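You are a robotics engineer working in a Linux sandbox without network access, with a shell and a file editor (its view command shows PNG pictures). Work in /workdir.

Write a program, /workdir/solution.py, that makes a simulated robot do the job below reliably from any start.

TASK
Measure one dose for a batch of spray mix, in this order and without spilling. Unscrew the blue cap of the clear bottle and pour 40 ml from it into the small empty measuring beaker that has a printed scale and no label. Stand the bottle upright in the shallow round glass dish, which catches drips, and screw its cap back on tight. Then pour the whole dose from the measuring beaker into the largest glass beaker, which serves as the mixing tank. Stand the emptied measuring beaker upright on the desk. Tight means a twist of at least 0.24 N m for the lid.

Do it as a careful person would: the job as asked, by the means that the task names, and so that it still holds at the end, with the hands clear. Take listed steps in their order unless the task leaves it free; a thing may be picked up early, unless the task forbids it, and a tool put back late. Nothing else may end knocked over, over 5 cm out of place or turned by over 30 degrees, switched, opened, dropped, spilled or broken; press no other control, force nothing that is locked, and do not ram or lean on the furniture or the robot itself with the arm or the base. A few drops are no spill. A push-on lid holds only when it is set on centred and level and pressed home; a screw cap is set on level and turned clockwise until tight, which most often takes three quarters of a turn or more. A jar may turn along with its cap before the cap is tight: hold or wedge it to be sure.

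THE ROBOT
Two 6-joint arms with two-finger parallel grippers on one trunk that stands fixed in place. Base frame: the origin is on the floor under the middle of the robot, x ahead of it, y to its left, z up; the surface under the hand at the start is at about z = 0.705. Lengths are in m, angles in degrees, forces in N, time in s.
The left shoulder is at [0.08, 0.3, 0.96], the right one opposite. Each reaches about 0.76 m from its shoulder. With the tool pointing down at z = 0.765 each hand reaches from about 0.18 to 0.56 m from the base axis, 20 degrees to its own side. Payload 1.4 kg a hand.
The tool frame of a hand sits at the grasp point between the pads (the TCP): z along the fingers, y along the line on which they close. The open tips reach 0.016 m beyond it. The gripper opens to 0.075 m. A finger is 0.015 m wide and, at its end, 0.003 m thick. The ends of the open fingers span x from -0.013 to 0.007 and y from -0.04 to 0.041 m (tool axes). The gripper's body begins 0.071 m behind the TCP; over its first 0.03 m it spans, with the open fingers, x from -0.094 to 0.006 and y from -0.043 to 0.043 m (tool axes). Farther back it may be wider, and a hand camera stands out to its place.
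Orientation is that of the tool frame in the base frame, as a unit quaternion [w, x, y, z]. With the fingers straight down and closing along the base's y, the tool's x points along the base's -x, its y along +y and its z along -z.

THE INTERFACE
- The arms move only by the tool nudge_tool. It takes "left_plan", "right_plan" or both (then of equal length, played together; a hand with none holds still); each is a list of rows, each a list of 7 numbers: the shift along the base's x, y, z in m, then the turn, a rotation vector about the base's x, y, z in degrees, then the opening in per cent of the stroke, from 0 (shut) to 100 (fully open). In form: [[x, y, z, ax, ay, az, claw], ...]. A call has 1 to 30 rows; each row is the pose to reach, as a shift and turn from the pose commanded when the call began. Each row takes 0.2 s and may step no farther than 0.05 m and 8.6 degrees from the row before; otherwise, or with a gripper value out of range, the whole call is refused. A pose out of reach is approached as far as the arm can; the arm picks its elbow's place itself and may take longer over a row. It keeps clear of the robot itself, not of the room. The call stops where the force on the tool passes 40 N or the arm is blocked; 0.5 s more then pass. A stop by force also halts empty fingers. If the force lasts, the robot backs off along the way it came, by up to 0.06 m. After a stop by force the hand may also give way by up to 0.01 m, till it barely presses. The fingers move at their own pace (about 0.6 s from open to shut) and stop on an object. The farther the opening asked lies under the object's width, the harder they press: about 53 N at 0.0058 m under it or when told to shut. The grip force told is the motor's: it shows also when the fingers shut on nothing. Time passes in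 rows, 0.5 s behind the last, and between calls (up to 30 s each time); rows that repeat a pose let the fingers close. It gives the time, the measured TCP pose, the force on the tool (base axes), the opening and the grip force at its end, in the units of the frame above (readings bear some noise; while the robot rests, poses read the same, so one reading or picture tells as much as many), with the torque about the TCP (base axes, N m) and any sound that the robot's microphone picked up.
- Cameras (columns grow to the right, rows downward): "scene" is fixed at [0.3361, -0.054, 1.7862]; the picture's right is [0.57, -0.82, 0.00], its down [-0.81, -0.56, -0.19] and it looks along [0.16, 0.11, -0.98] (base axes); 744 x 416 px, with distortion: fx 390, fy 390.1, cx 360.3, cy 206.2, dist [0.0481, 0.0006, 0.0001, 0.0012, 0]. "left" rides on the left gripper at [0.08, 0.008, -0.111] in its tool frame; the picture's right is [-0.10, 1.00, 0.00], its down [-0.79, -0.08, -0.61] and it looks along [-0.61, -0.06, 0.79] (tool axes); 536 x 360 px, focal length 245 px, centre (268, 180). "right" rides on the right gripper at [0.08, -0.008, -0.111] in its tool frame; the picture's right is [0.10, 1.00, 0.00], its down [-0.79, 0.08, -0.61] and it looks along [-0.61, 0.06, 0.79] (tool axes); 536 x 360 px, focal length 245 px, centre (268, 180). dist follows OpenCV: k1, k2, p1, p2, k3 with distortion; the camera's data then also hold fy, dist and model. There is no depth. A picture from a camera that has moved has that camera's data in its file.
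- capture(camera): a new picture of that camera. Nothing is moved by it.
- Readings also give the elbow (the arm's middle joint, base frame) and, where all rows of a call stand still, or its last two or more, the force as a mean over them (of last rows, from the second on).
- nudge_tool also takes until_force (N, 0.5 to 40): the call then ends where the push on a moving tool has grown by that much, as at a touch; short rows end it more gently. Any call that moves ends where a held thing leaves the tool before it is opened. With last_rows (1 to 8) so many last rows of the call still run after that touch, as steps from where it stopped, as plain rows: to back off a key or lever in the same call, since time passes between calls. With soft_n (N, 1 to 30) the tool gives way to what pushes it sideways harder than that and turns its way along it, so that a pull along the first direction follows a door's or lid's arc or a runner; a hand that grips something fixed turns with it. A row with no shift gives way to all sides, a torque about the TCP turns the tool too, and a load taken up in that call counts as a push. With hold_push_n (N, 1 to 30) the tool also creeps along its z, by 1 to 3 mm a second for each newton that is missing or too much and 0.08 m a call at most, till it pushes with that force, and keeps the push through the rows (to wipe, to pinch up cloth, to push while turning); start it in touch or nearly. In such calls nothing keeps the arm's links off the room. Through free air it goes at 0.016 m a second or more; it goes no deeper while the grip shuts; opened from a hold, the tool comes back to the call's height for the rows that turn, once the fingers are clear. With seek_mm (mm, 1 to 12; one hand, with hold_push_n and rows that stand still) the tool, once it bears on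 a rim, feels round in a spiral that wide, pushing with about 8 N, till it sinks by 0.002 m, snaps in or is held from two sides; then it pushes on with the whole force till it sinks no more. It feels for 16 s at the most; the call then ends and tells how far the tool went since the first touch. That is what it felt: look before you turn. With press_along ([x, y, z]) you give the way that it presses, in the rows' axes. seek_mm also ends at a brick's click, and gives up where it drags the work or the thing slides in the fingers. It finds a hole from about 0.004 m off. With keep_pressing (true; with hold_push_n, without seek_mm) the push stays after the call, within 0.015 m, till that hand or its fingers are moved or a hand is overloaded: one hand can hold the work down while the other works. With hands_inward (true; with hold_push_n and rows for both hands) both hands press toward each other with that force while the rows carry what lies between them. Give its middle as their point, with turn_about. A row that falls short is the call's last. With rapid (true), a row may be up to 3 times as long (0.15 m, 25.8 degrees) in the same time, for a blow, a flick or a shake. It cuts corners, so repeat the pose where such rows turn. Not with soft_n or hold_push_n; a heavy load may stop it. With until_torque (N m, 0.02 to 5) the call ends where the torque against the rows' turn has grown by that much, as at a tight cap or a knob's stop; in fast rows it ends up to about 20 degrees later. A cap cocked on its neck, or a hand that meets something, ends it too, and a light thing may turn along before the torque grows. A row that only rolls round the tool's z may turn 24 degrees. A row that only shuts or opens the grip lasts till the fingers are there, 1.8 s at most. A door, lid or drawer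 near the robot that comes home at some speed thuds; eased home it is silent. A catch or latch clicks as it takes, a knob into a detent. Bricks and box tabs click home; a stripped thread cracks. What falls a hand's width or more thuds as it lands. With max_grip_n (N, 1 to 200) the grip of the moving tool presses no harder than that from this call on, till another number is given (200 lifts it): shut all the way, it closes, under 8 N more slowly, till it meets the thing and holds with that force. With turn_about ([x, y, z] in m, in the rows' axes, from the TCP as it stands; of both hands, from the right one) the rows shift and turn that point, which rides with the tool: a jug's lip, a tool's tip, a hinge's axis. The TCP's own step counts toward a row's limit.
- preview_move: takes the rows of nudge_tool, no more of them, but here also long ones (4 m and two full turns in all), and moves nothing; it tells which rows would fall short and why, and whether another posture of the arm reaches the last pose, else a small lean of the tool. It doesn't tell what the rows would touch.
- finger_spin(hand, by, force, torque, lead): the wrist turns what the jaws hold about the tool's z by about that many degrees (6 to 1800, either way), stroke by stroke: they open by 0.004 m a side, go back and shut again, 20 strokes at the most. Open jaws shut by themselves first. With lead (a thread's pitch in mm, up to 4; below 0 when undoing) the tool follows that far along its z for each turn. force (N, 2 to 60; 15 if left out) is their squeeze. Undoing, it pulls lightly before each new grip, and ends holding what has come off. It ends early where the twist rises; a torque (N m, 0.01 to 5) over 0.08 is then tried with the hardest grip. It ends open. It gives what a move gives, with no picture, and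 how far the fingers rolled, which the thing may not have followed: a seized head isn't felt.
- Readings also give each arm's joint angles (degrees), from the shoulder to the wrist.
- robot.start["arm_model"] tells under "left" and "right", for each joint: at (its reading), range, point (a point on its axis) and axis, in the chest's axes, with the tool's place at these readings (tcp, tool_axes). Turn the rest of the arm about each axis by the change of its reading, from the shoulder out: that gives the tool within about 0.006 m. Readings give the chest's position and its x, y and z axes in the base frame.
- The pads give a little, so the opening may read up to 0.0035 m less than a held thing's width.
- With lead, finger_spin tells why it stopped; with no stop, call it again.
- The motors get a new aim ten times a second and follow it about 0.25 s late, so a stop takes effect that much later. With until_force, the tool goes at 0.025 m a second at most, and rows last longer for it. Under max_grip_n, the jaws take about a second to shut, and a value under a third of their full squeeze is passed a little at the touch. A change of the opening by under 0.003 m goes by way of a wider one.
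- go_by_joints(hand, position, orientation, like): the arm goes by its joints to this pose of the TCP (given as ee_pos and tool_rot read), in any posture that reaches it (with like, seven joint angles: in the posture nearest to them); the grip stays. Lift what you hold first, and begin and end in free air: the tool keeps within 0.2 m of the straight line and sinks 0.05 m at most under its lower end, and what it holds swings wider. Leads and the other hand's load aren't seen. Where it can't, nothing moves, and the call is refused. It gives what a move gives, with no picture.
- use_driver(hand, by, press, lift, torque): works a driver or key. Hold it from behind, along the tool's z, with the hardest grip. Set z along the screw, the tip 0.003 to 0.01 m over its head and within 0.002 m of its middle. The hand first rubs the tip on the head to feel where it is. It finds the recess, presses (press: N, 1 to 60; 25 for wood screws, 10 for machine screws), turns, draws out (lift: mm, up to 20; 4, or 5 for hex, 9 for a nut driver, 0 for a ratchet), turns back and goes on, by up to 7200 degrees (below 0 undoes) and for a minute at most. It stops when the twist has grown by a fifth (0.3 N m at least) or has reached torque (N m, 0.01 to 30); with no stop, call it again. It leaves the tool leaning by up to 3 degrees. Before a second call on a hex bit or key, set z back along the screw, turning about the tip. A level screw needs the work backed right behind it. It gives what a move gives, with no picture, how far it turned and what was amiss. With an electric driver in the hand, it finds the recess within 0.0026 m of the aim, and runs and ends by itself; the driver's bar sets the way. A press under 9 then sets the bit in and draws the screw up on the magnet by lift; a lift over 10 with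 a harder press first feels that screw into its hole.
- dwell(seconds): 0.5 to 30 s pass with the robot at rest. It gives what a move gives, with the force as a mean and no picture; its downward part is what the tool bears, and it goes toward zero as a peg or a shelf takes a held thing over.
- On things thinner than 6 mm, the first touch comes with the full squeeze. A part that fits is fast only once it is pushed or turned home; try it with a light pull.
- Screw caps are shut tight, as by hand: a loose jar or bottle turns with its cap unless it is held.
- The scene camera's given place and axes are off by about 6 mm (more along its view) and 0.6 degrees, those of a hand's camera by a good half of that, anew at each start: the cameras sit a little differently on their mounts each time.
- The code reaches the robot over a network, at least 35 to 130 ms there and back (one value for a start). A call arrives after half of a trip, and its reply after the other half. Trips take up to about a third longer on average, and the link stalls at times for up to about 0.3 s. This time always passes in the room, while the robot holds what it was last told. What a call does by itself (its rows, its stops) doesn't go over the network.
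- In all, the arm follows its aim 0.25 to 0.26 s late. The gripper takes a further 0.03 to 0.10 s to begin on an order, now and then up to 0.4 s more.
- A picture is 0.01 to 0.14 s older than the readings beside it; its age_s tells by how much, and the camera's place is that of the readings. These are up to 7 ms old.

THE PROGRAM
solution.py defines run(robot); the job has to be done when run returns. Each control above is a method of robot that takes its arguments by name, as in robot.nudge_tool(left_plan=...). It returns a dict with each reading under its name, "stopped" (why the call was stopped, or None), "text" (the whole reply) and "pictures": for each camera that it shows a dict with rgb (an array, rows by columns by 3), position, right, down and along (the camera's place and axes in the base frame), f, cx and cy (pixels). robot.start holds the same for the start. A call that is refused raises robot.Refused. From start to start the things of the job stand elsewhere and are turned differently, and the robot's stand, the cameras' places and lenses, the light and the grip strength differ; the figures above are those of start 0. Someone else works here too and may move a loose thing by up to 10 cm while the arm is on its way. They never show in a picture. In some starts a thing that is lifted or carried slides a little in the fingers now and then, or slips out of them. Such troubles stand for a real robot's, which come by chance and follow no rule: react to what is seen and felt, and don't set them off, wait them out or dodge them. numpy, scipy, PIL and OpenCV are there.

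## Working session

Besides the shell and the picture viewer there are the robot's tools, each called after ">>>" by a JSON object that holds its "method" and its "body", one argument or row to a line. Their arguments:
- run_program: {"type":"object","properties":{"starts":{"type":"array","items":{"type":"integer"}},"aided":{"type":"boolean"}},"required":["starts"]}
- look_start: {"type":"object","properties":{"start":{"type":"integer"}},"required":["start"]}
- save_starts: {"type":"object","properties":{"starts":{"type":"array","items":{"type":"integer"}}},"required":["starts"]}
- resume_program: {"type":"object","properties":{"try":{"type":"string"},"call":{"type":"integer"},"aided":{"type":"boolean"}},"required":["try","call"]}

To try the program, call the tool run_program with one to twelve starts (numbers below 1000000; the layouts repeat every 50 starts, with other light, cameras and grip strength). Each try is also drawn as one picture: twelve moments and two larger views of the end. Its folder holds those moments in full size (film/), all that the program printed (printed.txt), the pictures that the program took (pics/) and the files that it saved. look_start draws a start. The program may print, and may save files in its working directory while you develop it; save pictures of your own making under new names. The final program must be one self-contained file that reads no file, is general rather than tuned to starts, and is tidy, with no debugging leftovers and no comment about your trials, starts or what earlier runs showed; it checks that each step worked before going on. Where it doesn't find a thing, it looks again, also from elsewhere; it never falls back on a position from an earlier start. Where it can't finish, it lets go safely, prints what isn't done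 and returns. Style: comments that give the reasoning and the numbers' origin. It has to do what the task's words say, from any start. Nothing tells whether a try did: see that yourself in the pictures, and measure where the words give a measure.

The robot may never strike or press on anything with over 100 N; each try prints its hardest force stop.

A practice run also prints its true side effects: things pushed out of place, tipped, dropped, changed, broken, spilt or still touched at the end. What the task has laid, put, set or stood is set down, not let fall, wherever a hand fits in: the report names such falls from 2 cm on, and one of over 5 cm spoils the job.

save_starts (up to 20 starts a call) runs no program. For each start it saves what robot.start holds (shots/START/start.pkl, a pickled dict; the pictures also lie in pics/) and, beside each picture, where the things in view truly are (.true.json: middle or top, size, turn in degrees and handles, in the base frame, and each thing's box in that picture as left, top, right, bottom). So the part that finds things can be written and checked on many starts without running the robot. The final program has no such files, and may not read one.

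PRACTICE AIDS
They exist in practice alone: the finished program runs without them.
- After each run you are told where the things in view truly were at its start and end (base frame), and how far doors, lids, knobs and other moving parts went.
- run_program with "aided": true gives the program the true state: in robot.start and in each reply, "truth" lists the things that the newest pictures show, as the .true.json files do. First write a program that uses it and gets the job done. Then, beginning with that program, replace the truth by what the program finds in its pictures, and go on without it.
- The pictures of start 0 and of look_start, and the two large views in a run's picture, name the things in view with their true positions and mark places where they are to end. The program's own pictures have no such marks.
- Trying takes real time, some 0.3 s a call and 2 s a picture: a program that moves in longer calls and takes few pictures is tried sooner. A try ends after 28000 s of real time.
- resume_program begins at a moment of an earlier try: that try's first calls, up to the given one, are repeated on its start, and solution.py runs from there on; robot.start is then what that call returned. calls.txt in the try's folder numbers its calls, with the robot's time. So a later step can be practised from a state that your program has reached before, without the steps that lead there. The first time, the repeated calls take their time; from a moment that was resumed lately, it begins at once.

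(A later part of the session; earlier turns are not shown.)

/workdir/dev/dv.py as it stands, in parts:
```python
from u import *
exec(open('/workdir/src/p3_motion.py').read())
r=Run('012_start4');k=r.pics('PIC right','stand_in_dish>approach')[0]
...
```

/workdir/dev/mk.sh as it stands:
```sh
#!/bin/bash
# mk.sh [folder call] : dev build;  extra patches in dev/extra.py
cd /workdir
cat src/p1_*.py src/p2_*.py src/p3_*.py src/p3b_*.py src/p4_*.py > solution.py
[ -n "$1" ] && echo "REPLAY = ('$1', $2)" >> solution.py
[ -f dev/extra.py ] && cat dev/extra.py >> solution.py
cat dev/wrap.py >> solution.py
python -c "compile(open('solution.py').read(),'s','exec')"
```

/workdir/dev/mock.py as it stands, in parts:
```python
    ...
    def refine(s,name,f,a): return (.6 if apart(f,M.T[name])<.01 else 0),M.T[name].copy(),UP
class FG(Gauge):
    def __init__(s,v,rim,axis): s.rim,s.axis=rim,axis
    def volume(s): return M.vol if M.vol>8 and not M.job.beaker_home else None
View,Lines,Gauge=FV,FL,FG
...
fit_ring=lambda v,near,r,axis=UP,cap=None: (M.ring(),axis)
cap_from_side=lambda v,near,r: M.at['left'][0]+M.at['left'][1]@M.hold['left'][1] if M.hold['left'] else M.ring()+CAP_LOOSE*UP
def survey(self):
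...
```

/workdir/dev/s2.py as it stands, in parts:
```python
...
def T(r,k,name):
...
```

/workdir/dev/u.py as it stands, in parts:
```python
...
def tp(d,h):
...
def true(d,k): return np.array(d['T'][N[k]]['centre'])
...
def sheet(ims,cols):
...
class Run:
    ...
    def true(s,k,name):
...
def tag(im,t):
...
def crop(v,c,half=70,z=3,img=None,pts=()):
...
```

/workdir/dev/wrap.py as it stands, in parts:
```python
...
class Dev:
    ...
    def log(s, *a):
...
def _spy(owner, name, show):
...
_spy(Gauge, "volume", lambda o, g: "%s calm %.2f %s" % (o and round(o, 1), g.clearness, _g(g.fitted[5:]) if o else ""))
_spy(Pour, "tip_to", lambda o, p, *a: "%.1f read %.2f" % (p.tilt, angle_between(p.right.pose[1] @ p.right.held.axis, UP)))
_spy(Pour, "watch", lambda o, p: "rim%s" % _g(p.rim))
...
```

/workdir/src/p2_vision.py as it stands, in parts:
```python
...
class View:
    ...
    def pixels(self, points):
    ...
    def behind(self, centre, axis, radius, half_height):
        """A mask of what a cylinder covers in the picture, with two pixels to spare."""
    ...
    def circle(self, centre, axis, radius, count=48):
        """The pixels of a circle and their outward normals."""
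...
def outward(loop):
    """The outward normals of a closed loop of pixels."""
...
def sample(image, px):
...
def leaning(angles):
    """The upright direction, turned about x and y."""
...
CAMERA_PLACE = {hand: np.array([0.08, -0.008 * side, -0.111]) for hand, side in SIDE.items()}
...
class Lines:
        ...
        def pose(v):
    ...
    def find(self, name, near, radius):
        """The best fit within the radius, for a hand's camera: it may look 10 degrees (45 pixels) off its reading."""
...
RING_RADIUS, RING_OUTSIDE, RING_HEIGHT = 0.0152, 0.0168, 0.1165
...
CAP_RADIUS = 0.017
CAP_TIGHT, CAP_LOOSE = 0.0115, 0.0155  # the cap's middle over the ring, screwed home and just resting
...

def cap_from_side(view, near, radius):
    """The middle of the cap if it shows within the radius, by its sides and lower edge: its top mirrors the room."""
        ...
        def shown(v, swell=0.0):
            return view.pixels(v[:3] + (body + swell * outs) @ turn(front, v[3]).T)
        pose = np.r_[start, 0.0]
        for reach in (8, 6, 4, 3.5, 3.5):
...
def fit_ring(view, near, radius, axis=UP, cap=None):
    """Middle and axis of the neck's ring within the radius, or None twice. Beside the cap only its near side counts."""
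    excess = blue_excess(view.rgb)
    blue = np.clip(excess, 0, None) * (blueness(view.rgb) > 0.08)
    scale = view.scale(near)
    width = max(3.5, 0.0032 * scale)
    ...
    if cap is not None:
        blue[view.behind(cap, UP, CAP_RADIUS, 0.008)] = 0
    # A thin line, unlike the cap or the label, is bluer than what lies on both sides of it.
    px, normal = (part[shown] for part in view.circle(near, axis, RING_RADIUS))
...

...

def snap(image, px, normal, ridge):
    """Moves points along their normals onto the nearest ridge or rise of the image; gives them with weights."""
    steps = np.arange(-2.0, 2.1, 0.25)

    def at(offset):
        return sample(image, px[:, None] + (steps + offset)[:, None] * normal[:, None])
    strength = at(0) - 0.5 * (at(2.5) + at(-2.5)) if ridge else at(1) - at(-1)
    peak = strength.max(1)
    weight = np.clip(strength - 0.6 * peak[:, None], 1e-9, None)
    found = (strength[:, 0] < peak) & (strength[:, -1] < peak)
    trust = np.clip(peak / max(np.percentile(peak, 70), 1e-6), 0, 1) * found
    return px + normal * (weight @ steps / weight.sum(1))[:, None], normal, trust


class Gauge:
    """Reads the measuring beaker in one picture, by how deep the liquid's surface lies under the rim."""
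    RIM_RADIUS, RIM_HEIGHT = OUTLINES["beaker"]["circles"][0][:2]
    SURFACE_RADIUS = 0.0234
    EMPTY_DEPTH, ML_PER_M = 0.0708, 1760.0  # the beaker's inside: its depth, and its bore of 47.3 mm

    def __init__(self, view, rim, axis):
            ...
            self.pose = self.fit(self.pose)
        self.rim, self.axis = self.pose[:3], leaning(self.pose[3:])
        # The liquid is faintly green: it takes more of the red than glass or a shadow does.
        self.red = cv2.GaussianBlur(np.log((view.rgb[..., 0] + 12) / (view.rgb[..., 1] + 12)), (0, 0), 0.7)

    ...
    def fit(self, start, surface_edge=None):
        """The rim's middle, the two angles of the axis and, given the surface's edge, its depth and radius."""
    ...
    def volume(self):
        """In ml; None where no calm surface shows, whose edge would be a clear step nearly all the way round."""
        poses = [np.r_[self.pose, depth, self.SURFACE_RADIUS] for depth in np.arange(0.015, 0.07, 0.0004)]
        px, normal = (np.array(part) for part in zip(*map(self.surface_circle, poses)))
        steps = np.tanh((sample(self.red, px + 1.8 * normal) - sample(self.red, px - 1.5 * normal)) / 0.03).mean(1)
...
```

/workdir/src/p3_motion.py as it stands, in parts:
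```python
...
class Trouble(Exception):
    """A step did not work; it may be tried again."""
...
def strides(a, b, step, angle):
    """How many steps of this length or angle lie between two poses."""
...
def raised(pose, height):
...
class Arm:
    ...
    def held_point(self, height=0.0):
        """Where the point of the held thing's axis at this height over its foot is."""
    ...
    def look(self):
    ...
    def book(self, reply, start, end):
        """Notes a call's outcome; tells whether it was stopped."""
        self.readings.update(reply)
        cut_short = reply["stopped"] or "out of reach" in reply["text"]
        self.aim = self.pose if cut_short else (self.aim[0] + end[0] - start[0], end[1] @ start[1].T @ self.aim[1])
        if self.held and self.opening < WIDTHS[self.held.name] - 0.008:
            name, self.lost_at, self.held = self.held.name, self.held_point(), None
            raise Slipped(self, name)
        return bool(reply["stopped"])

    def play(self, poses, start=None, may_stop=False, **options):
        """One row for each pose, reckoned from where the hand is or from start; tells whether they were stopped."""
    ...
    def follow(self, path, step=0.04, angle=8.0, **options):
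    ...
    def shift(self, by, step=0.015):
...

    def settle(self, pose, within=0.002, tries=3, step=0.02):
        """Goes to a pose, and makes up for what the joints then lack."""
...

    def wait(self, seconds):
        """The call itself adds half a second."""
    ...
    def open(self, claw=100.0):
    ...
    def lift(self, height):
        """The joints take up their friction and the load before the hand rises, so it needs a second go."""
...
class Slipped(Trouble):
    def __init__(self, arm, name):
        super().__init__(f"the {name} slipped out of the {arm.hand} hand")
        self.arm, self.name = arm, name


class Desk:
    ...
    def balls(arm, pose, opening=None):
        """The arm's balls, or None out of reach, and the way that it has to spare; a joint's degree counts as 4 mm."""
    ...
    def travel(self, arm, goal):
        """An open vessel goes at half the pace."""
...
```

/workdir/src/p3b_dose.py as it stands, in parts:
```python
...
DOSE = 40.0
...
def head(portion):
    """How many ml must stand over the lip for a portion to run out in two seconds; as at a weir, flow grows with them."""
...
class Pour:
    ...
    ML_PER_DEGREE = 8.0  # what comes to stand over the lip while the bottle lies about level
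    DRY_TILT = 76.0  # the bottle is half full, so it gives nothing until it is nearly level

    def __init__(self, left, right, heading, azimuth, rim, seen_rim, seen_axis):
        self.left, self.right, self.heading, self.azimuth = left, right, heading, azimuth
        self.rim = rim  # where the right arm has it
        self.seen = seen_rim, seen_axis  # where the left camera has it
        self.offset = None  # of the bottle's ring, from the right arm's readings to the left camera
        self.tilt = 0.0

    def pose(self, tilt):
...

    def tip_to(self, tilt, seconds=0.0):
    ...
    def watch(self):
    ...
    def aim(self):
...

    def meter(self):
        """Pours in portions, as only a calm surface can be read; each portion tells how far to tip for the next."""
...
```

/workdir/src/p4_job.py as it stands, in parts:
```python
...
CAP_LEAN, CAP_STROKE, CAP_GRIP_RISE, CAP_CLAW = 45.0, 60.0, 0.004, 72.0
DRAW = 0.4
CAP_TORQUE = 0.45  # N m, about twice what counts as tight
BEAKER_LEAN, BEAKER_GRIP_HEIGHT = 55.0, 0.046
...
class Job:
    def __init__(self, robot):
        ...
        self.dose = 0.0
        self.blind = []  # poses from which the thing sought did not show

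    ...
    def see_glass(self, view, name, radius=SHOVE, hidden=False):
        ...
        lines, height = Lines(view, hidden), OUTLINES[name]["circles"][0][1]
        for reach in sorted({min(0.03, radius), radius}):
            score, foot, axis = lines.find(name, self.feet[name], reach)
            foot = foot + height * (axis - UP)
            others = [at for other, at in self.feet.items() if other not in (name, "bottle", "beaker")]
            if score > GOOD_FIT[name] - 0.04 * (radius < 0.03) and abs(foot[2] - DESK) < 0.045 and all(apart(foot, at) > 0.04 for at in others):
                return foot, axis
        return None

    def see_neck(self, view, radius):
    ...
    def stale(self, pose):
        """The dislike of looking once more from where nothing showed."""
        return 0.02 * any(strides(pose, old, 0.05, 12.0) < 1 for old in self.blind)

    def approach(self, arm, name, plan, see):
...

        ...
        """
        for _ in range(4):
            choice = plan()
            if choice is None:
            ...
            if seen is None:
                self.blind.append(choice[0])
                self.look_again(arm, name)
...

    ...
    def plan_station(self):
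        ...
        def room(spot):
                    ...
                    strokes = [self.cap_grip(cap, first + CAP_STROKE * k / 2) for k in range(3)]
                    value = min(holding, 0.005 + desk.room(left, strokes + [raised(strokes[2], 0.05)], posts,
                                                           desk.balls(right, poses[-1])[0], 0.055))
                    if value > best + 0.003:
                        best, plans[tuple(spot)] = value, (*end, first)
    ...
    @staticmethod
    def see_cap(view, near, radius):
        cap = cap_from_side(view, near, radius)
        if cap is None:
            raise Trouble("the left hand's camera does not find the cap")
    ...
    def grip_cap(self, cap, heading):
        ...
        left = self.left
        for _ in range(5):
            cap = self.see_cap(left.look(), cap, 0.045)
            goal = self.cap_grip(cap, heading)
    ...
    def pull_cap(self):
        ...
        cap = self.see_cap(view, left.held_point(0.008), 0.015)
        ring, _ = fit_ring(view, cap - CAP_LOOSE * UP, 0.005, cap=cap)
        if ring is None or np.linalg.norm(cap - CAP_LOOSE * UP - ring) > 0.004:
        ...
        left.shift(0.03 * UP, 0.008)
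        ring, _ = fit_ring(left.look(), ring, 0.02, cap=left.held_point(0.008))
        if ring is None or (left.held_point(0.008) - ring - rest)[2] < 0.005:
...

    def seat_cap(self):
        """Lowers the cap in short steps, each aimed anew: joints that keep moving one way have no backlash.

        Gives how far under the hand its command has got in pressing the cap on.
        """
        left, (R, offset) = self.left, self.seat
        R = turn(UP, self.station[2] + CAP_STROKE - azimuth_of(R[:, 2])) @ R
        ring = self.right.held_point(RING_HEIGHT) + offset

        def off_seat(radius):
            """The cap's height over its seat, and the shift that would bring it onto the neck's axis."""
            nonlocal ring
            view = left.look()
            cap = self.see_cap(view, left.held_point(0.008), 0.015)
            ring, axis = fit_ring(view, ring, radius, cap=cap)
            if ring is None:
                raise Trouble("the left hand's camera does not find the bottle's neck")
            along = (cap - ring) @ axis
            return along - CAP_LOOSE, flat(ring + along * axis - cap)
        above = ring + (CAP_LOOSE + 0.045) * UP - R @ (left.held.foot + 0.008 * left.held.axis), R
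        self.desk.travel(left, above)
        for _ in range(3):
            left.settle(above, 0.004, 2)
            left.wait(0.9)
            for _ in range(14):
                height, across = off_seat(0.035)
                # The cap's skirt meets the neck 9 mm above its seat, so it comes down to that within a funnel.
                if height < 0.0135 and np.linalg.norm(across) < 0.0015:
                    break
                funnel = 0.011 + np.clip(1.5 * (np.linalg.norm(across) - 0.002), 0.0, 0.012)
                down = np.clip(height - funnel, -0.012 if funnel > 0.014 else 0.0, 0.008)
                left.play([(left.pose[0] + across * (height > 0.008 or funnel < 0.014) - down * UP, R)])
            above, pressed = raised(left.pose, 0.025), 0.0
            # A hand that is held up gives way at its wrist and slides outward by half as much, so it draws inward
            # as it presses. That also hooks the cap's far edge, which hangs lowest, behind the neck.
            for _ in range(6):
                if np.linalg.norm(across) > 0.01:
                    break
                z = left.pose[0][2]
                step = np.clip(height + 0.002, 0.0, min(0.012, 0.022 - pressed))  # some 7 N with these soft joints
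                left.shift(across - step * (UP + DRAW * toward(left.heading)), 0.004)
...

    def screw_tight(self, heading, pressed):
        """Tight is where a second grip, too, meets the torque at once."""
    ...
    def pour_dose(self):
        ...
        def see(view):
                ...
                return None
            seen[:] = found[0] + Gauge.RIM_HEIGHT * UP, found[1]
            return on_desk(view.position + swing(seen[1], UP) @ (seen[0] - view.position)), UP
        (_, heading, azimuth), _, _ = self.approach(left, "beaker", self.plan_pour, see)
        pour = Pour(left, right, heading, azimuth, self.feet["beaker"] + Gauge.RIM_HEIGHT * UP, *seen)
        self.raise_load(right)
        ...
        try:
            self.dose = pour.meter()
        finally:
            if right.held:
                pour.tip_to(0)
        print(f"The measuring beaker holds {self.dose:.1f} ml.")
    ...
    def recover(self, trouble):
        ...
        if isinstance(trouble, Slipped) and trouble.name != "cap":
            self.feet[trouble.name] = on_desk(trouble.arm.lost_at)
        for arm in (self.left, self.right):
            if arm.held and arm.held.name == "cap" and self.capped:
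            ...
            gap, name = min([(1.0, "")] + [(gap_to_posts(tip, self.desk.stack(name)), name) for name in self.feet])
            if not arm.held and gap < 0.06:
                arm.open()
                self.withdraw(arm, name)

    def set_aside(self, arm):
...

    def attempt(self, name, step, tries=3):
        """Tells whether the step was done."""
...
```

View /workdir/runs/015_start14/film.png

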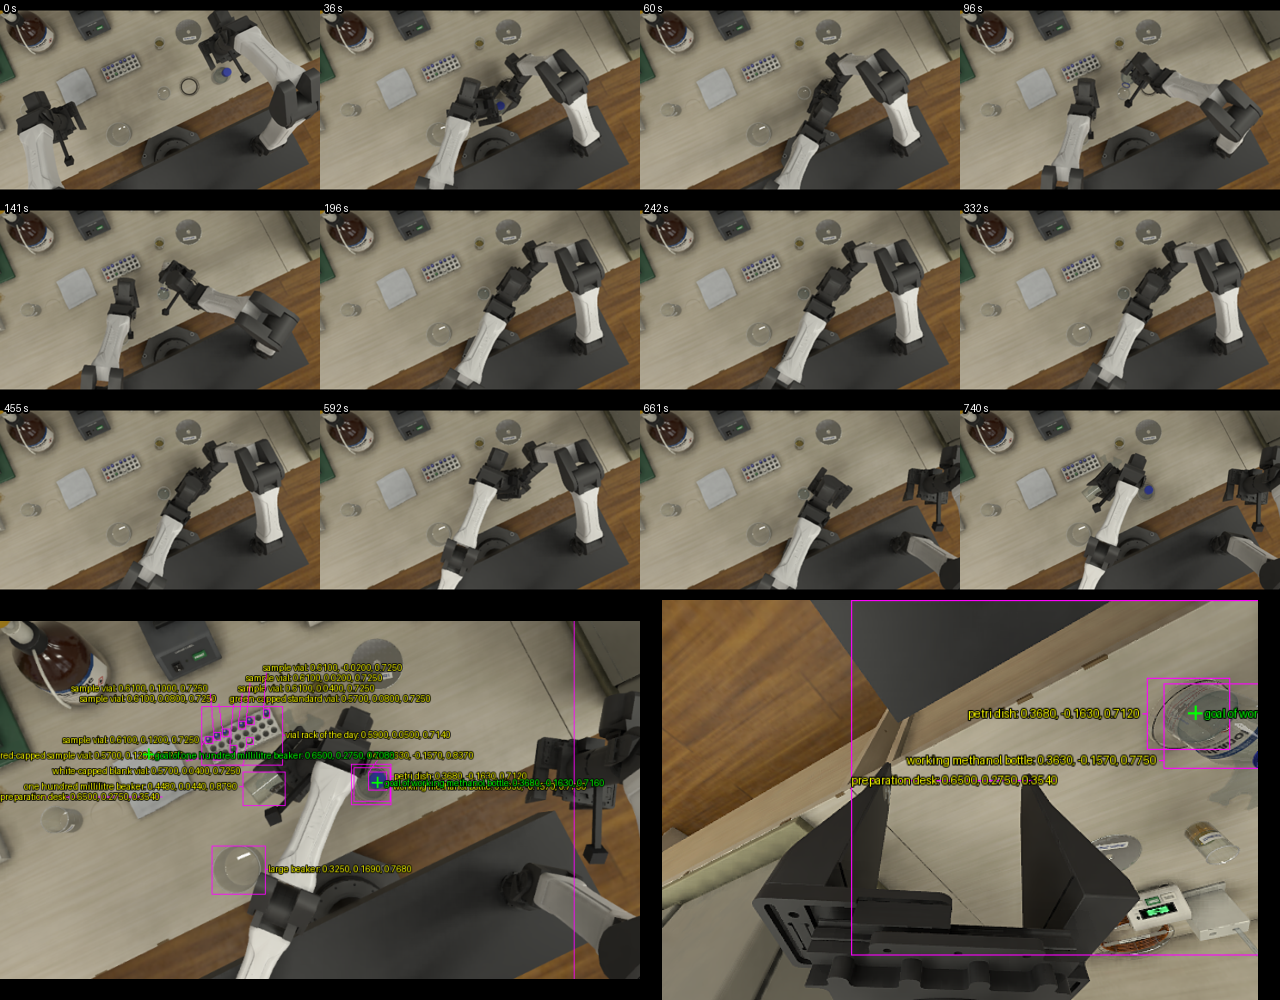

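```bash
cd /workdir && grep "spill>" runs/015_start14/log.txt | grep -v "take_beaker\|lift" | sed -E 's/ F\([^)]*\) M\([^)]*\)//; s/TXT:.{60}[^|]*/TXT /' | cut -c1-170 | tail -12; python - <<'EOF'
def sub(f, a, b, n=1):
    s=open(f).read()
    assert s.count(a)==n, (f, a, s.count(a))
    open(f,'w').write(s.replace(a,b))
V,J='src/p2_vision.py','src/p4_job.py'
sub(V,"def cap_from_side(view, near, radius):","def cap_from_side(view, near, radius, axis=UP):")
sub(V,"""            return view.pixels(v[:3] + (body + swell * outs) @ turn(front, v[3]).T)
""","""            return view.pixels(v[:3] + (body + swell * outs) @ (turn(front, v[3]) @ swing(UP, axis)).T)
""")
sub(V,"""        blue[view.behind(cap, UP, CAP_RADIUS, 0.008)] = 0
""","""        blue[view.behind(*cap, CAP_RADIUS, 0.008)] = 0
""")
sub(V,"""    \"\"\"Middle and axis of the neck's ring within the radius, or None twice. Beside the cap only its near side counts.\"\"\"""",
"""    \"\"\"Middle and axis of the neck's ring within the radius, or None twice.

    Under a cap, given as its middle and axis, only the ring's near side counts.
    \"\"\"""")
sub(J,"""    def see_cap(view, near, radius):
        cap = cap_from_side(view, near, radius)
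""","""    def see_cap(view, near, radius, axis=UP):
        cap = cap_from_side(view, near, radius, axis)
""")
sub(J,"0.005, cap=cap)","0.005, cap=(cap, UP))")
sub(J,"cap=left.held_point(0.008))","cap=(left.held_point(0.008), UP))")
s=open(J).read()
a=s.index("    def seat_cap(self):");b=s.index('    def screw_tight(')
s=s[:a]+'''    def seat_cap(self):
        """Sets the cap on the neck; gives how far under the hand its command has got in pressing it on.

        The cap has a millimetre of play, less than the camera errs in range. But a hand that is held up gives way
        at its wrist and slides outward. So the cap lands short with its near edge low, and slides till that hooks.
        """
        left, (level, offset), heading = self.left, self.seat, self.station[2] + CAP_STROKE
        level = turn(UP, heading - azimuth_of(level[:, 2])) @ level
        R = turn(toward(heading - 90), CAP_TIP) @ level
        ring = self.right.held_point(RING_HEIGHT) + offset

        def off_seat(radius):
            """The cap's height over its seat, and the shift that would bring it onto the neck's axis."""
            nonlocal ring
            view, cap_axis = left.look(), left.pose[1] @ left.held.axis
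            cap = self.see_cap(view, left.held_point(0.008), 0.015, cap_axis)
            ring, axis = fit_ring(view, ring, radius, cap=(cap, cap_axis))
            if ring is None:
                raise Trouble("the left hand's camera does not find the bottle's neck")
            along = (cap - ring) @ axis
            return along - CAP_LOOSE, flat(ring + along * axis - cap)
        above = ring + (CAP_LOOSE + 0.045) * UP - R @ (left.held.foot + 0.008 * left.held.axis), R
        self.desk.travel(left, above)
        for short in SHORTS:
            left.settle(above, 0.004, 2)
            left.wait(0.9)
            # Short steps, each aimed anew: joints that keep moving one way have no backlash.
            for _ in range(14):
                height, across = off_seat(0.035)
                across = across - short * toward(heading)
                # The cap's skirt meets the neck 9 mm above its seat, so it comes down to that within a funnel.
                if height < 0.0145 and np.linalg.norm(across) < 0.0015:
                    break
                funnel = 0.012 + np.clip(1.5 * (np.linalg.norm(across) - 0.002), 0.0, 0.012)
                down = np.clip(height - funnel, -0.012 if funnel > 0.015 else 0.0, 0.008)
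                left.play([(left.pose[0] + across * (height > 0.008 or funnel < 0.015) - down * UP, R)])
            above, pressed = raised(left.pose, 0.025), 0.0
            if np.linalg.norm(across) > 0.003:
                continue
            while pressed < 0.022 and height > 0.005:  # some 7 N with these soft joints
                step, z = np.clip(height + 0.002, 0.006, 0.014), left.pose[0][2]
                left.shift(-step * UP, 0.004)
                pressed += step - (z - left.pose[0][2])
                height, across = off_seat(0.015)
            if np.linalg.norm(across) < 0.004:
                p, tipped = left.pose
                left.follow([(p - 0.002 * UP, level @ R.T @ tipped)], angle=2.5)
                pressed += 0.002 - (p[2] - left.pose[0][2])
                if off_seat(0.015)[0] < 0.003:
                    return pressed
            left.shift(pressed * UP)
        raise Trouble("the cap does not go over the neck")

'''+s[b:]
s=s.replace("DRAW = 0.4\n","CAP_TIP = 9.0\nSHORTS = (0.004, 0.002, 0.006, 0.004)\n")
open(J,'w').write(s)
EOF
cat > dev/extra.py <<'EOF'

# ---- experiment
BIAS = np.zeros(3)
_cfs = cap_from_side
def cap_from_side(view, near, radius, axis=UP):
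    c = _cfs(view, near, radius, axis)
    return None if c is None else c - BIAS
_seat = Job.seat_cap
def seat_trials(self):
    global BIAS, SHORTS, CAP_TIP
    left = self.left
    for b in TRIALS:
        h = self.station[2] + CAP_STROKE
        BIAS = 0.001 * (b[1] * toward(h + 90)); SHORTS = (0.001 * b[0],); CAP_TIP = b[2]
        DEV.log("    TRIAL", b)
        try:
            pressed = _seat(self)
        except Trouble as t:
            DEV.log("    FAILED", t); pressed = 0
        left.shift(pressed * UP)
        left.lift(0.035)
    raise SystemExit
TRIALS = [(4, 0, 9), (2, 0, 9), (6, 0, 9), (4, 1.2, 9), (4, -1.2, 9), (4, 0, 13), (4, 1.2, 13), (4, -1.2, 13), (7, 0, 13), (4, 0, 9)]
Job.seat_cap = seat_trials
EOF
cat > dev/s6.py <<'EOF'
from u import *
from s2 import T
import sys
for n in sys.argv[1:]:
  r=Run(n);out=[n[9:]+' ']
  for l in open('/workdir/runs/%s/log.txt'%n):
    if 'TRIAL' in l: print(''.join(out));out=[l.strip()[6:]+' '];continue
    if 'FAILED' in l or 'TROUBLE' in l: out.append(' '+l.strip()[:45])
    if l[0].isdigit():
        k=int(l.split()[0]);m=lambda j: j in r.log and 'seat_cap' in r.log[j] and 'left_plan' in r.calls[j][1] and len(r.calls[j][1]['left_plan'])>1 and r.calls[j][1]['left_plan'][-1][2]<-.001 and r.log[j].split()[2].endswith(('seat_cap','seat_cap>shift'))
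        if m(k):
            def st(k):
                tb=T(r,k,'bottle');e=r.true(k,'cap')-np.array(tb['centre'])-.066*UP;R=tp(r.calls[k][2] if 'left_ee_pos' in r.calls[k][2] else r.calls[k-1][2],'left')[1];f=unit(flat(R[:,2]))
                return '(%.0f,%.0f,%.0f)t%d'%(e@f*1e3,e@np.cross(UP,f)*1e3,e[2]*1e3,T(r,k,'cap')['tilt'])+('b%d'%tb['tilt'] if tb['tilt'] else '')
            out.append(('' if m(k-2) else ' || '+st(k-1))+('>' if 'shift' in l else ' L>')+st(k))
  print(''.join(out))
EOF
dev/mk.sh 014_start14 151
```

```text
819 t688 spill>wait L12 d(0,0,0) r(0,0,0) c0 ->(446,49,880) o50.6 
851 t739 stand_beaker>spill>wait L12 d(0,0,0) r(0,0,0) c0 ->(449,23,880) o52.1 
```

>>> {"method": "resume_program", "body": {
  "try": "014_start14",
  "call": 151,
  "aided": true
}}

```text
start 14: the program ran to its end; ended at 374 s after 267 calls; force stops 0; side effects: methanol bottle is still touched; methanol bottle/cap is still touched; picture: runs/016_start14/film.png
truly, at the start (base frame, m): working methanol bottle middle [0.362, -0.327, 0.771], turned 51.0 degrees; one hundred millilitre beaker middle [0.4, -0.07, 0.741], turned -90.0 degrees; petri dish middle [0.382, -0.191, 0.712], turned -149.0 degrees; large beaker middle [0.325, 0.169, 0.768], turned -83.0 degrees; preparation desk middle [0.65, 0.275, 0.354], turned -90.0 degrees; lid middle [0.362, -0.327, 0.833], turned 51.0 degrees; white bench wipe middle [0.594, 0.268, 0.708], its own corners [[0.52, 0.336, 0.708], [0.526, 0.199, 0.71], [0.664, 0.2, 0.708], [0.657, 0.338, 0.71]], 100% lying open; blank data disc middle [0.61, -0.3, 0.706], turned -107.0 degrees; solvent beaker middle [0.58, 0.47, 0.741], turned -90.0 degrees; red-capped sample vial middle [0.57, 0.12, 0.725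], turned -110.0 degrees; extract beaker middle [0.61, -0.15, 0.735], turned -90.0 degrees; sample vial middle [0.61, 0.12, 0.725], turned -72.0 degrees; green-capped standard vial middle [0.57, 0.08, 0.725], turned -101.0 degrees; sample vial middle [0.61, 0.1, 0.725], turned -85.0 degrees; sample vial middle [0.61, 0.08, 0.725], turned -98.0 degrees; white-capped blank vial middle [0.57, 0.04, 0.725], turned -74.0 degrees
truly, at the end (base frame, m): working methanol bottle middle [0.365, -0.16, 0.776], turned 90.0 degrees; one hundred millilitre beaker middle [0.398, -0.068, 0.741], turned -91.0 degrees; petri dish middle [0.368, -0.163, 0.712], turned -138.0 degrees; large beaker middle [0.325, 0.169, 0.768], turned -83.0 degrees; preparation desk middle [0.65, 0.275, 0.354], turned -90.0 degrees; lid middle [0.364, -0.16, 0.876], turned 22.0 degrees; extract beaker middle [0.61, -0.15, 0.735], turned -90.0 degrees; sample vial middle [0.61, -0.02, 0.725], turned -96.0 degrees; white-capped blank vial middle [0.57, 0.04, 0.725], turned -74.0 degrees; blank data disc middle [0.61, -0.3, 0.706], turned -107.0 degrees; sample vial middle [0.61, 0.02, 0.725], turned -70.0 degrees; vial rack of the day middle [0.59, 0.05, 0.714], turned -90.0 degrees; green-capped standard vial middle [0.57, 0.08, 0.725], turned -101.0 degrees; sample vial middle [0.61, 0.04, 0.725], turned -107.0 degrees; sample vial middle [0.61, 0.08, 0.725], turned -98.0 degrees; red-capped sample vial middle [0.57, 0.12, 0.725], turned -110.0 degrees
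The measuring beaker holds 39.4 ml.
```

```bash
cd /workdir/dev; python s6.py $(ls ../runs | tail -1) | cut -c1-300
```

```text
14 
(4, 0, 9)  || (-3,-1,10)t5>(0,0,1)t5 FAILED the cap does not go over the neck
(2, 0, 9)  || (0,-1,11)t5>(5,-1,11)t7>(10,0,10)t9 FAILED the cap does not go over the neck
(6, 0, 9)  || (-5,1,10)t5>(-1,0,6)t6>(0,0,1)t6 L>(0,1,-1)t1b1
(4, 1.2, 9)  || (-2,3,9)t7>(-1,3,9)t8>(-1,0,1)t7 L>(0,1,-1)t1b1
(4, -1.2, 9)  || (-2,-1,11)t7>(-1,0,1)t8 L>(-1,0,-0)t2
(4, 0, 13)  || (-2,1,13)t11>(-1,0,2)t11 L>(-1,0,3)t2 FAILED the cap does not go over the neck
(4, 1.2, 13)  || (-2,2,12)t12>(-2,3,11)t13>(-0,1,8)t14 L>(0,1,-1)t1b1
(4, -1.2, 13)  FAILED the cap does not go over the neck
(7, 0, 13)  || (-4,1,8)t12>(-2,1,4)t12>(-1,0,2)t13 L>(-0,1,-1)t1b1
(4, 0, 9)  || (-2,1,7)t7b1>(-1,0,-0)t7b1 FAILED the cap does not go over the neck
```

```bash
cd /workdir/dev && cat > s7.py <<'EOF'
from u import *
from s2 import T
import sys,re
n=sys.argv[1];r=Run(n);out=[];ims=[]
for l in open('/workdir/runs/%s/log.txt'%n):
    if 'TRIAL' in l: print(' '.join(out[:1]+out[1:][-5:]));out=[l.strip()[6:]];continue
    if l[0].isdigit(): k=int(l.split()[0]);w='seat_cap' in l
    m=re.match(r'    cap_from_side near\S+ -> (\S+)',l)
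    if m: cap=np.array(eval(m[1]))
    m=re.match(r'    fit_ring near\S+ -> (\S+) ax(\S+)',l)
    if m and w:
        ring=np.array(eval(m[1]));ax=unit(np.array(eval(m[2]),float));R=r.V[k][2][1];f=unit(flat(R[:,2]));g=np.cross(UP,f)
        tb=T(r,k,'bottle');e=(r.true(k,'cap')-np.array(tb['centre'])-.066*UP)*1e3
        al=(cap-ring)@ax;ac=cap-ring-al*ax
        out.append('%d:(%.1f,%.1f,%.1f|%.0f,%.0f,%.0f|%.0f)'%(k,ac@f,ac@g,al-15.5,e@f,e@g,e[2],57*ax@f))
        if k in map(int,sys.argv[2:]):
            v=r.view(k);ims.append(tag(crop(v,cap/1e3-.008*UP,55,3,None,[(v.circle(ring/1e3,ax,RING_OUTSIDE)[0],(0,255,0)),(v.pixels([cap/1e3]),(0,0,255))]),k))
print(' '.join(out[:1]+out[1:][-5:]))
if ims: sheet(ims,4)
EOF
python s7.py 016_start14 | cut -c1-260
```

```text
(4, 0, 9) 159:(-5.6,-0.9,21.3|-3,-1,20|-3) 161:(-0.9,-0.4,23.1|1,-0,22|-3) 163:(-4.0,-1.0,16.5|-1,-0,15|-3) 165:(-4.2,-1.1,10.8|-3,-1,10|-0) 167:(-4.4,0.1,2.3|0,0,1|-2)
(2, 0, 9) 180:(0.1,-1.1,25.3|2,-1,24|-3) 182:(-2.6,-1.2,17.0|-0,-2,16|-3) 184:(-2.0,-1.3,12.5|0,-1,11|-2) 186:(4.3,-1.0,11.7|5,-1,11|-2) 188:(6.9,-0.1,11.7|10,0,10|-3)
(6, 0, 9) 205:(-5.7,-1.8,16.2|-3,-2,15|-3) 207:(-6.4,-0.6,12.1|-5,1,10|-2) 209:(-2.8,0.7,7.4|-1,0,6|-1) 211:(-3.5,0.2,2.3|0,0,1|-3) 213:(-6.0,0.3,2.0|0,1,-1|1)
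(4, 1.2, 9) 240:(-6.0,1.8,10.6|-2,3,8|-1) 242:(-3.9,1.1,10.5|-2,3,9|-1) 244:(-3.2,0.4,10.2|-1,3,9|-1) 246:(-2.9,-1.2,2.2|-1,0,1|-2) 248:(-5.6,-0.6,2.0|0,1,-1|-0)
(4, -1.2, 9) 263:(-3.3,-1.8,25.4|-1,-3,24|-3) 265:(-4.9,-2.0,17.0|-4,-3,16|-4) 267:(-5.5,-0.3,13.1|-2,-1,11|-2) 269:(-1.8,1.0,1.8|-1,0,1|-3) 271:(-5.1,1.5,2.4|-1,0,-0|-0)
(4, 0, 13) 286:(-4.5,-2.0,20.8|-3,-2,21|-3) 288:(-2.5,0.6,15.8|-1,0,15|-2) 290:(-3.2,0.7,13.2|-2,1,13|-3) 292:(-2.7,0.8,2.3|-1,0,2|-4) 294:(-1.5,0.4,3.0|-1,0,3|-3)
(4, 1.2, 13) 314:(-2.3,1.5,14.4|0,2,14|-3) 316:(-4.3,0.7,12.7|-2,2,12|-3) 318:(-3.3,0.7,11.6|-2,3,11|-3) 320:(-3.5,-0.6,4.8|-1,0,2|-4) 322:(-6.0,-0.6,2.2|0,1,-1|-0)
(4, -1.2, 13) 347:(-2.4,0.4,12.3|0,0,11|-3) 349:(-1.8,0.8,12.1|-1,0,11|-3) 351:(-7.2,1.1,7.7|-6,1,6|-3) 353:(-7.2,1.6,7.8|-5,1,6|-3) 355:(-7.7,1.3,7.9|-5,1,6|-3)
(7, 0, 13) 379:(-6.0,2.2,9.6|-4,2,8|-3) 381:(-5.8,0.3,9.7|-4,1,8|-3) 383:(-4.1,-0.1,5.3|-2,1,4|-4) 385:(-2.8,0.3,2.5|-1,0,2|-4) 387:(-4.3,0.2,1.5|-0,1,-1|-1)
(4, 0, 9) 406:(-7.3,0.6,10.3|-7,2,9|-2) 408:(-3.0,2.3,13.6|-2,3,12|-1) 410:(-7.8,0.1,9.6|-5,1,8|-1) 412:(-4.4,0.5,9.2|-2,1,7|-2) 414:(-4.9,0.0,2.3|-1,0,-0|-3)
```

```bash
cd /workdir && python - <<'EOF'
def sub(f, a, b, n=1):
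    s=open(f).read()
    assert s.count(a)==n, (f, a, s.count(a))
    open(f,'w').write(s.replace(a,b))
V,M,D,J='src/p2_vision.py','src/p3_motion.py','src/p3b_dose.py','src/p4_job.py'
s=open(J).read()
a=s.index("        for short in SHORTS:");b=s.index('        raise Trouble("the cap does not go over the neck")')
s=s[:a]+'''        for short in (0.005, 0.003, 0.007, 0.005):
            left.settle(above, 0.004, 2)
            left.wait(0.9)
            # Short steps, each aimed anew: joints that keep moving one way have no backlash.
            for _ in range(14):
                height, across = off_seat(0.035)
                across = across - short * toward(heading)
                miss = np.linalg.norm(across)
                # The cap's skirt meets the neck 9 mm above its seat, so it comes down to that within a funnel.
                if miss < (0.004 if height < 0.011 else 0.002) and height < 0.016:
                    break
                funnel = 0.013 + np.clip(1.5 * (miss - 0.002), 0.0, 0.012)
                down = np.clip(height - funnel, -0.012 if funnel > 0.016 else 0.0, 0.008)
                left.play([(left.pose[0] + across * (height > 0.008) - down * UP, R)])
            above, pressed = raised(left.pose, 0.025), 0.0
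            while miss < 0.004 and height > 0.005 and pressed < 0.024:  # some 7 N with these soft joints
                pressed += left.press(np.clip(height + 0.002, 0.006, 0.014))
                height, across = off_seat(0.015)
            if height < 0.005 and np.linalg.norm(across) < 0.008:
                pressed += left.press(max(0.002, 0.012 - pressed), level @ R.T)
                if off_seat(0.015)[0] < 0.005:
                    return pressed
            left.shift(pressed * UP)
'''+s[b:]
s=s.replace("CAP_TIP = 9.0\nSHORTS = (0.004, 0.002, 0.006, 0.004)\n","CAP_TIP = 12.0  # as it is set on; the hand's own droop takes 2 to 7 degrees off that\n")
open(J,'w').write(s)
sub(M,'''    def settle(self, pose,''','''    def press(self, depth, turned=np.eye(3)):
        """Commands the hand slowly downward; gives by how much it stays behind."""
        p, R = self.pose
        self.follow([(p - depth * UP, turned @ R)], 0.004, 2.5)
        return depth - (p[2] - self.pose[0][2])

    def settle(self, pose,''')
sub(J,'''                    value = min(holding, 0.005 + desk.room(left, strokes + [raised(strokes[2], 0.05)], posts,
                                                           desk.balls(right, poses[-1])[0], 0.055))
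''','''                    setting = strokes[2][0], tool_frame(first + CAP_STROKE, CAP_LEAN + CAP_TIP)
                    value = min(holding, 0.005 + desk.room(left, strokes + [setting, raised(setting, 0.05)], posts,
                                                           desk.balls(right, poses[-1])[0], 0.055))
''')
sub(J,'''        left = self.left
        cap = left.held_point(0.008)
        left.open(CAP_CLAW)
        self.twist(heading - left.heading, left.pose[0], 8.4)
''','''        """The way back is in two halves, as the hand may sink when its joints come free."""
        left = self.left
        cap, home = left.held_point(0.008), left.pose[0]
        left.open(CAP_CLAW)
        for share in (0.4, 1.0):
            self.twist(share * (heading - left.heading), home, 8.4)
''')
# slips
sub(M,'''        self.readings.update(reply)
        cut_short''','''        before = self.held and self.held_point()
        self.readings.update(reply)
        cut_short''')
sub(M,'''            name, self.lost_at, self.held = self.held.name, self.held_point(), None
            raise Slipped(self, name)
''','''            slipped, self.held = Slipped(self, (before + self.held_point()) / 2), None
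            raise slipped
''')
sub(M,'''    def __init__(self, arm, name):
        super().__init__(f"the {name} slipped out of the {arm.hand} hand")
        self.arm, self.name = arm, name
''','''    def __init__(self, arm, near):
        super().__init__(f"the {arm.held.name} slipped out of the {arm.hand} hand")
        self.name, self.near = arm.held.name, near
''')
sub(J,'''            self.feet[trouble.name] = on_desk(trouble.arm.lost_at)
''','''            self.feet[trouble.name] = on_desk(trouble.near)
''')
sub(J,'''            if not arm.held and gap < 0.06:
                arm.open()
                self.withdraw(arm, name)
''','''            if not arm.held:
                arm.open()
                if gap < 0.06:
                    self.withdraw(arm, name)
''')
sub(J,"def attempt(self, name, step, tries=3):","def attempt(self, name, step, tries=4):")
# see_glass
sub(J,'''        for reach in sorted({min(0.03, radius), radius}):
            score, foot, axis = lines.find(name, self.feet[name], reach)
            foot = foot + height * (axis - UP)
            others = [at for other, at in self.feet.items() if other not in (name, "bottle", "beaker")]
            if score > GOOD_FIT[name] - 0.04 * (radius < 0.03) and abs(foot[2] - DESK) < 0.045 and all(apart(foot, at) > 0.04 for at in others):
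                return foot, axis
        return None
''','''        least = GOOD_FIT[name] - 0.04 * (radius < 0.03)
        others = [at for other, at in self.feet.items() if other not in (name, "bottle", "beaker")]
        fits = [lines.find(name, self.feet[name], min(0.03, radius))]
        if radius > 0.03 and fits[0][0] < least + 0.12:
            fits.append(lines.find(name, self.feet[name], radius))
        for score, foot, axis in sorted(fits, key=lambda fit: -fit[0]):
            foot = foot + height * (axis - UP)
            if score > least and abs(foot[2] - DESK) < 0.045 and all(apart(foot, at) > 0.04 for at in others):
                return foot, axis
        return None
''')
sub(J,'''        """The dislike of looking once more from where nothing showed."""
        return 0.02 * any(strides(pose, old, 0.05, 12.0) < 1 for old in self.blind)
''','''        """The dislike of looking once more from near where nothing showed."""
        camera = pose[0] + pose[1] @ CAMERA_PLACE["left"]
        return sum(max(0.0, 0.02 - 0.17 * np.linalg.norm(camera - old)) for old in self.blind)
''')
sub(J,"self.blind.append(choice[0])","self.blind.append(view.position)")
sub(J,"self.blind = []  # poses from which the thing sought did not show","self.blind = []  # camera places from which the thing sought did not show")
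sub(J,'''        for _ in range(4):
            choice = plan()''','''        for _ in range(5):
            choice = plan()''')
# gauge
s=open(V).read()
a=s.index("def snap(");b=s.index("class Gauge:")
s=s[:a]+'''def snap(image, px, normal, ridge):
    """Moves points along their normals onto the nearest ridge or rise of the image; gives them with weights."""
    steps = np.arange(-2.0, 2.1, 0.25)

    def at(offset):
        return sample(image, px[:, None] + (steps + offset)[:, None] * normal[:, None])
    strength = at(0) - 0.5 * (at(2.5) + at(-2.5)) if ridge else at(1) - at(-1)
    peak = strength.max(1)
    if ridge:  # it must stand over both sides, by more than the grain
        trust = ((at(0) - np.maximum(at(3), at(-3)))[np.arange(len(px)), strength.argmax(1)] - 0.004) / 0.015
    else:
        trust = peak / max(np.percentile(peak, 70), 1e-6)
    weight = np.clip(strength - 0.6 * peak[:, None], 1e-9, None)
    found = (strength[:, 0] < peak) & (strength[:, -1] < peak)
    return px + normal * (weight @ steps / weight.sum(1))[:, None], normal, np.clip(trust, 0, 1) * found


'''+s[b:]
open(V,'w').write(s)
sub(V,'''        self.rim, self.axis = self.pose[:3], leaning(self.pose[3:])
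''','''        self.rim, self.axis = self.pose[:3], leaning(self.pose[3:])
        self.crisp = self.rim_edge[2].mean() > 0.68  # against the desk's sheen, too little of the rim stands out
''')
sub(V,'''        poses = [np.r_[self.pose, depth, self.SURFACE_RADIUS] for depth in np.arange(0.015, 0.07, 0.0004)]
''','''        sight = unit(flat(self.rim - self.view.position))[:2]
        poses = [np.r_[self.rim, self.pose[3:] + roll * sight, depth, self.SURFACE_RADIUS]
                 for depth in np.arange(0.015, 0.07, 0.0005) for roll in range(-2, 3)]
''')
sub(J,'''            seen[:] = found[0] + Gauge.RIM_HEIGHT * UP, found[1]
''','''            seen[:] = found[0] + Gauge.RIM_HEIGHT * UP, found[1]
            if len(self.blind) < 2 and not Gauge(view, *seen).crisp:
                return None
''')
sub(J,'''            self.dose = pour.meter()
        finally:
''','''            pour.meter()
        finally:
            self.dose = pour.volume
''')
sub(J,'''self.feet["beaker"] + Gauge.RIM_HEIGHT * UP, *seen)''','''self.feet["beaker"] + Gauge.RIM_HEIGHT * UP, seen, self.dose)''')
sub(D,'''azimuth, rim, seen_rim, seen_axis):''','''azimuth, rim, seen, volume):''')
sub(D,'''        self.seen = seen_rim, seen_axis  # where the left camera has it
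''','''        self.seen = seen  # where the left camera has it, and its axis
''')
sub(D,'''        self.tilt = 0.0
''','''        self.tilt, self.volume = 0.0, volume
''')
s=open(D).read()
a=s.index("    def meter(self):")
s=s[:a]+'''    def read(self, gauge):
        """Notes the volume and gives by how much it has grown. The first 6 ml do not cover the beaker's floor."""
        reading = gauge.volume()
        if reading is None and self.volume > 0:
            self.tip_to(self.tilt, 2.0)
            reading = self.watch()[0].volume()
        if reading is None and (self.volume > 0 or self.tilt > self.WET_TILT):
            raise Trouble("the liquid's surface does not show")
        before, self.volume = self.volume, reading or 0.0
        return max(0.0, self.volume - before)

    def meter(self):
        """Pours in portions, as only a calm surface can be read; each portion tells how far to tip for the next."""
        self.read(self.aim())
        portion, tilt = 0.0, self.DRY_TILT
        while self.volume < DOSE - 1.0:
            wanted = min(14.0, 0.7 * (DOSE - self.volume) + 0.3)
            tilt += np.clip((portion + head(wanted) - head(portion)) / self.ML_PER_DEGREE, -1.5, 2.0)
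            if tilt > 108:
                raise Trouble("the bottle gives no more")
            self.tip_to(tilt, 2.0)
            self.tip_to(tilt - 7, 3.0)
            portion = self.read(self.watch()[0])
'''
s=s.replace("""nearly level

""","""nearly level
    WET_TILT = 90.0  # where it waits after a tilt that must have given something, whatever the readings' error

""")
open(D,'w').write(s)
sub('dev/mock.py',"class FG(Gauge):\n","class FG(Gauge):\n    crisp=True\n")
sub('dev/mock.py',"cap_from_side=lambda v,near,r:","cap_from_side=lambda v,near,r,ax=UP:")
sub('dev/wrap.py','_spy(Pour, "tip_to"','_spy(Gauge, "__init__", lambda o, g, *a: "q%.2f" % g.rim_edge[2].mean())\n_spy(Pour, "tip_to"')
EOF
python dev/mock.py 2>&1 | cut -c1-220 | sed 's/plan_emptying:17//; s/39.9 ml.   dv0.17//' | tail -22; for n in runs/01[234]*/log.txt; do grep -o "tip_to [0-9.]*\|volume [0-9]" $n | awk '/volume/{print t; exit} {t=$2}'; done | tr '\n' ' '
```

```text
0  t270 c176 p58 cpu2 spare15 W(0.43,-0.11) drag0.12 plan_station:18 
1  t280 c180 p58 cpu2 spare17 W(0.32,-0.16) drag0.24 
2  t268 c176 p58 cpu3 spare8 W(0.40,-0.16) drag0.12 take_beaker.plan:13 
3  t279 c180 p58 cpu2 spare8 W(0.40,-0.16) drag0.23 plan_station:19 
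4  t275 c178 p58 cpu2 spare15 W(0.40,-0.14) drag0.18 take_bottle.plan:18 
5  t280 c183 p59 cpu2 spare5 W(0.42,-0.14) drag0.21 plan_station:20 
6  t278 c178 p58 cpu2 spare19 W(0.40,-0.16) drag0.20 
7  t275 c178 p58 cpu2 spare8 W(0.38,-0.16) drag0.17 plan_station:17 
8  t275 c178 p58 cpu4 spare7 W(0.40,-0.16) drag0.17 
9  t279 c181 p59 cpu2 spare5 W(0.42,-0.16) drag0.20 plan_station:15 plan_pour:14 take_beaker.plan:18 
10  t273 c181 p59 cpu2 spare10 W(0.44,-0.12) drag0.13 plan_station:19 
11  t276 c178 p58 cpu2 spare15 W(0.40,-0.16) drag0.18 
12  t272 c176 p58 cpu2 spare5 W(0.42,-0.10) drag0.13 
13  t272 c176 p58 cpu2 spare8 W(0.40,-0.14) drag0.12 
14  t277 c179 p59 cpu2 spare21 W(0.32,-0.16) drag0.07 plan_station:13 
15  t275 c178 p58 cpu2 spare17 W(0.38,-0.14) drag0.16 
16  t271 c178 p58 cpu3 spare3 W(0.42,-0.14) drag0.14 plan_station:20 plan_pour:11 plan_emptying:6
17  t272 c181 p59 cpu3 spare6 W(0.42,-0.10) drag0.09 plan_station:19 
18  t282 c182 p58 cpu2 spare15 W(0.40,-0.16) drag0.28 
19  t280 c180 p58 cpu3 spare14 W(0.40,-0.16) drag0.24 
83.0 81.0 87.0 81.0 83.0 85.0 83.0 81.0 83.0 79.0 83.0 81.0 83.0 83.0 81.0 83.0 81.0 85.0 81.0 81.0 81.0 81.0 81.0 
```

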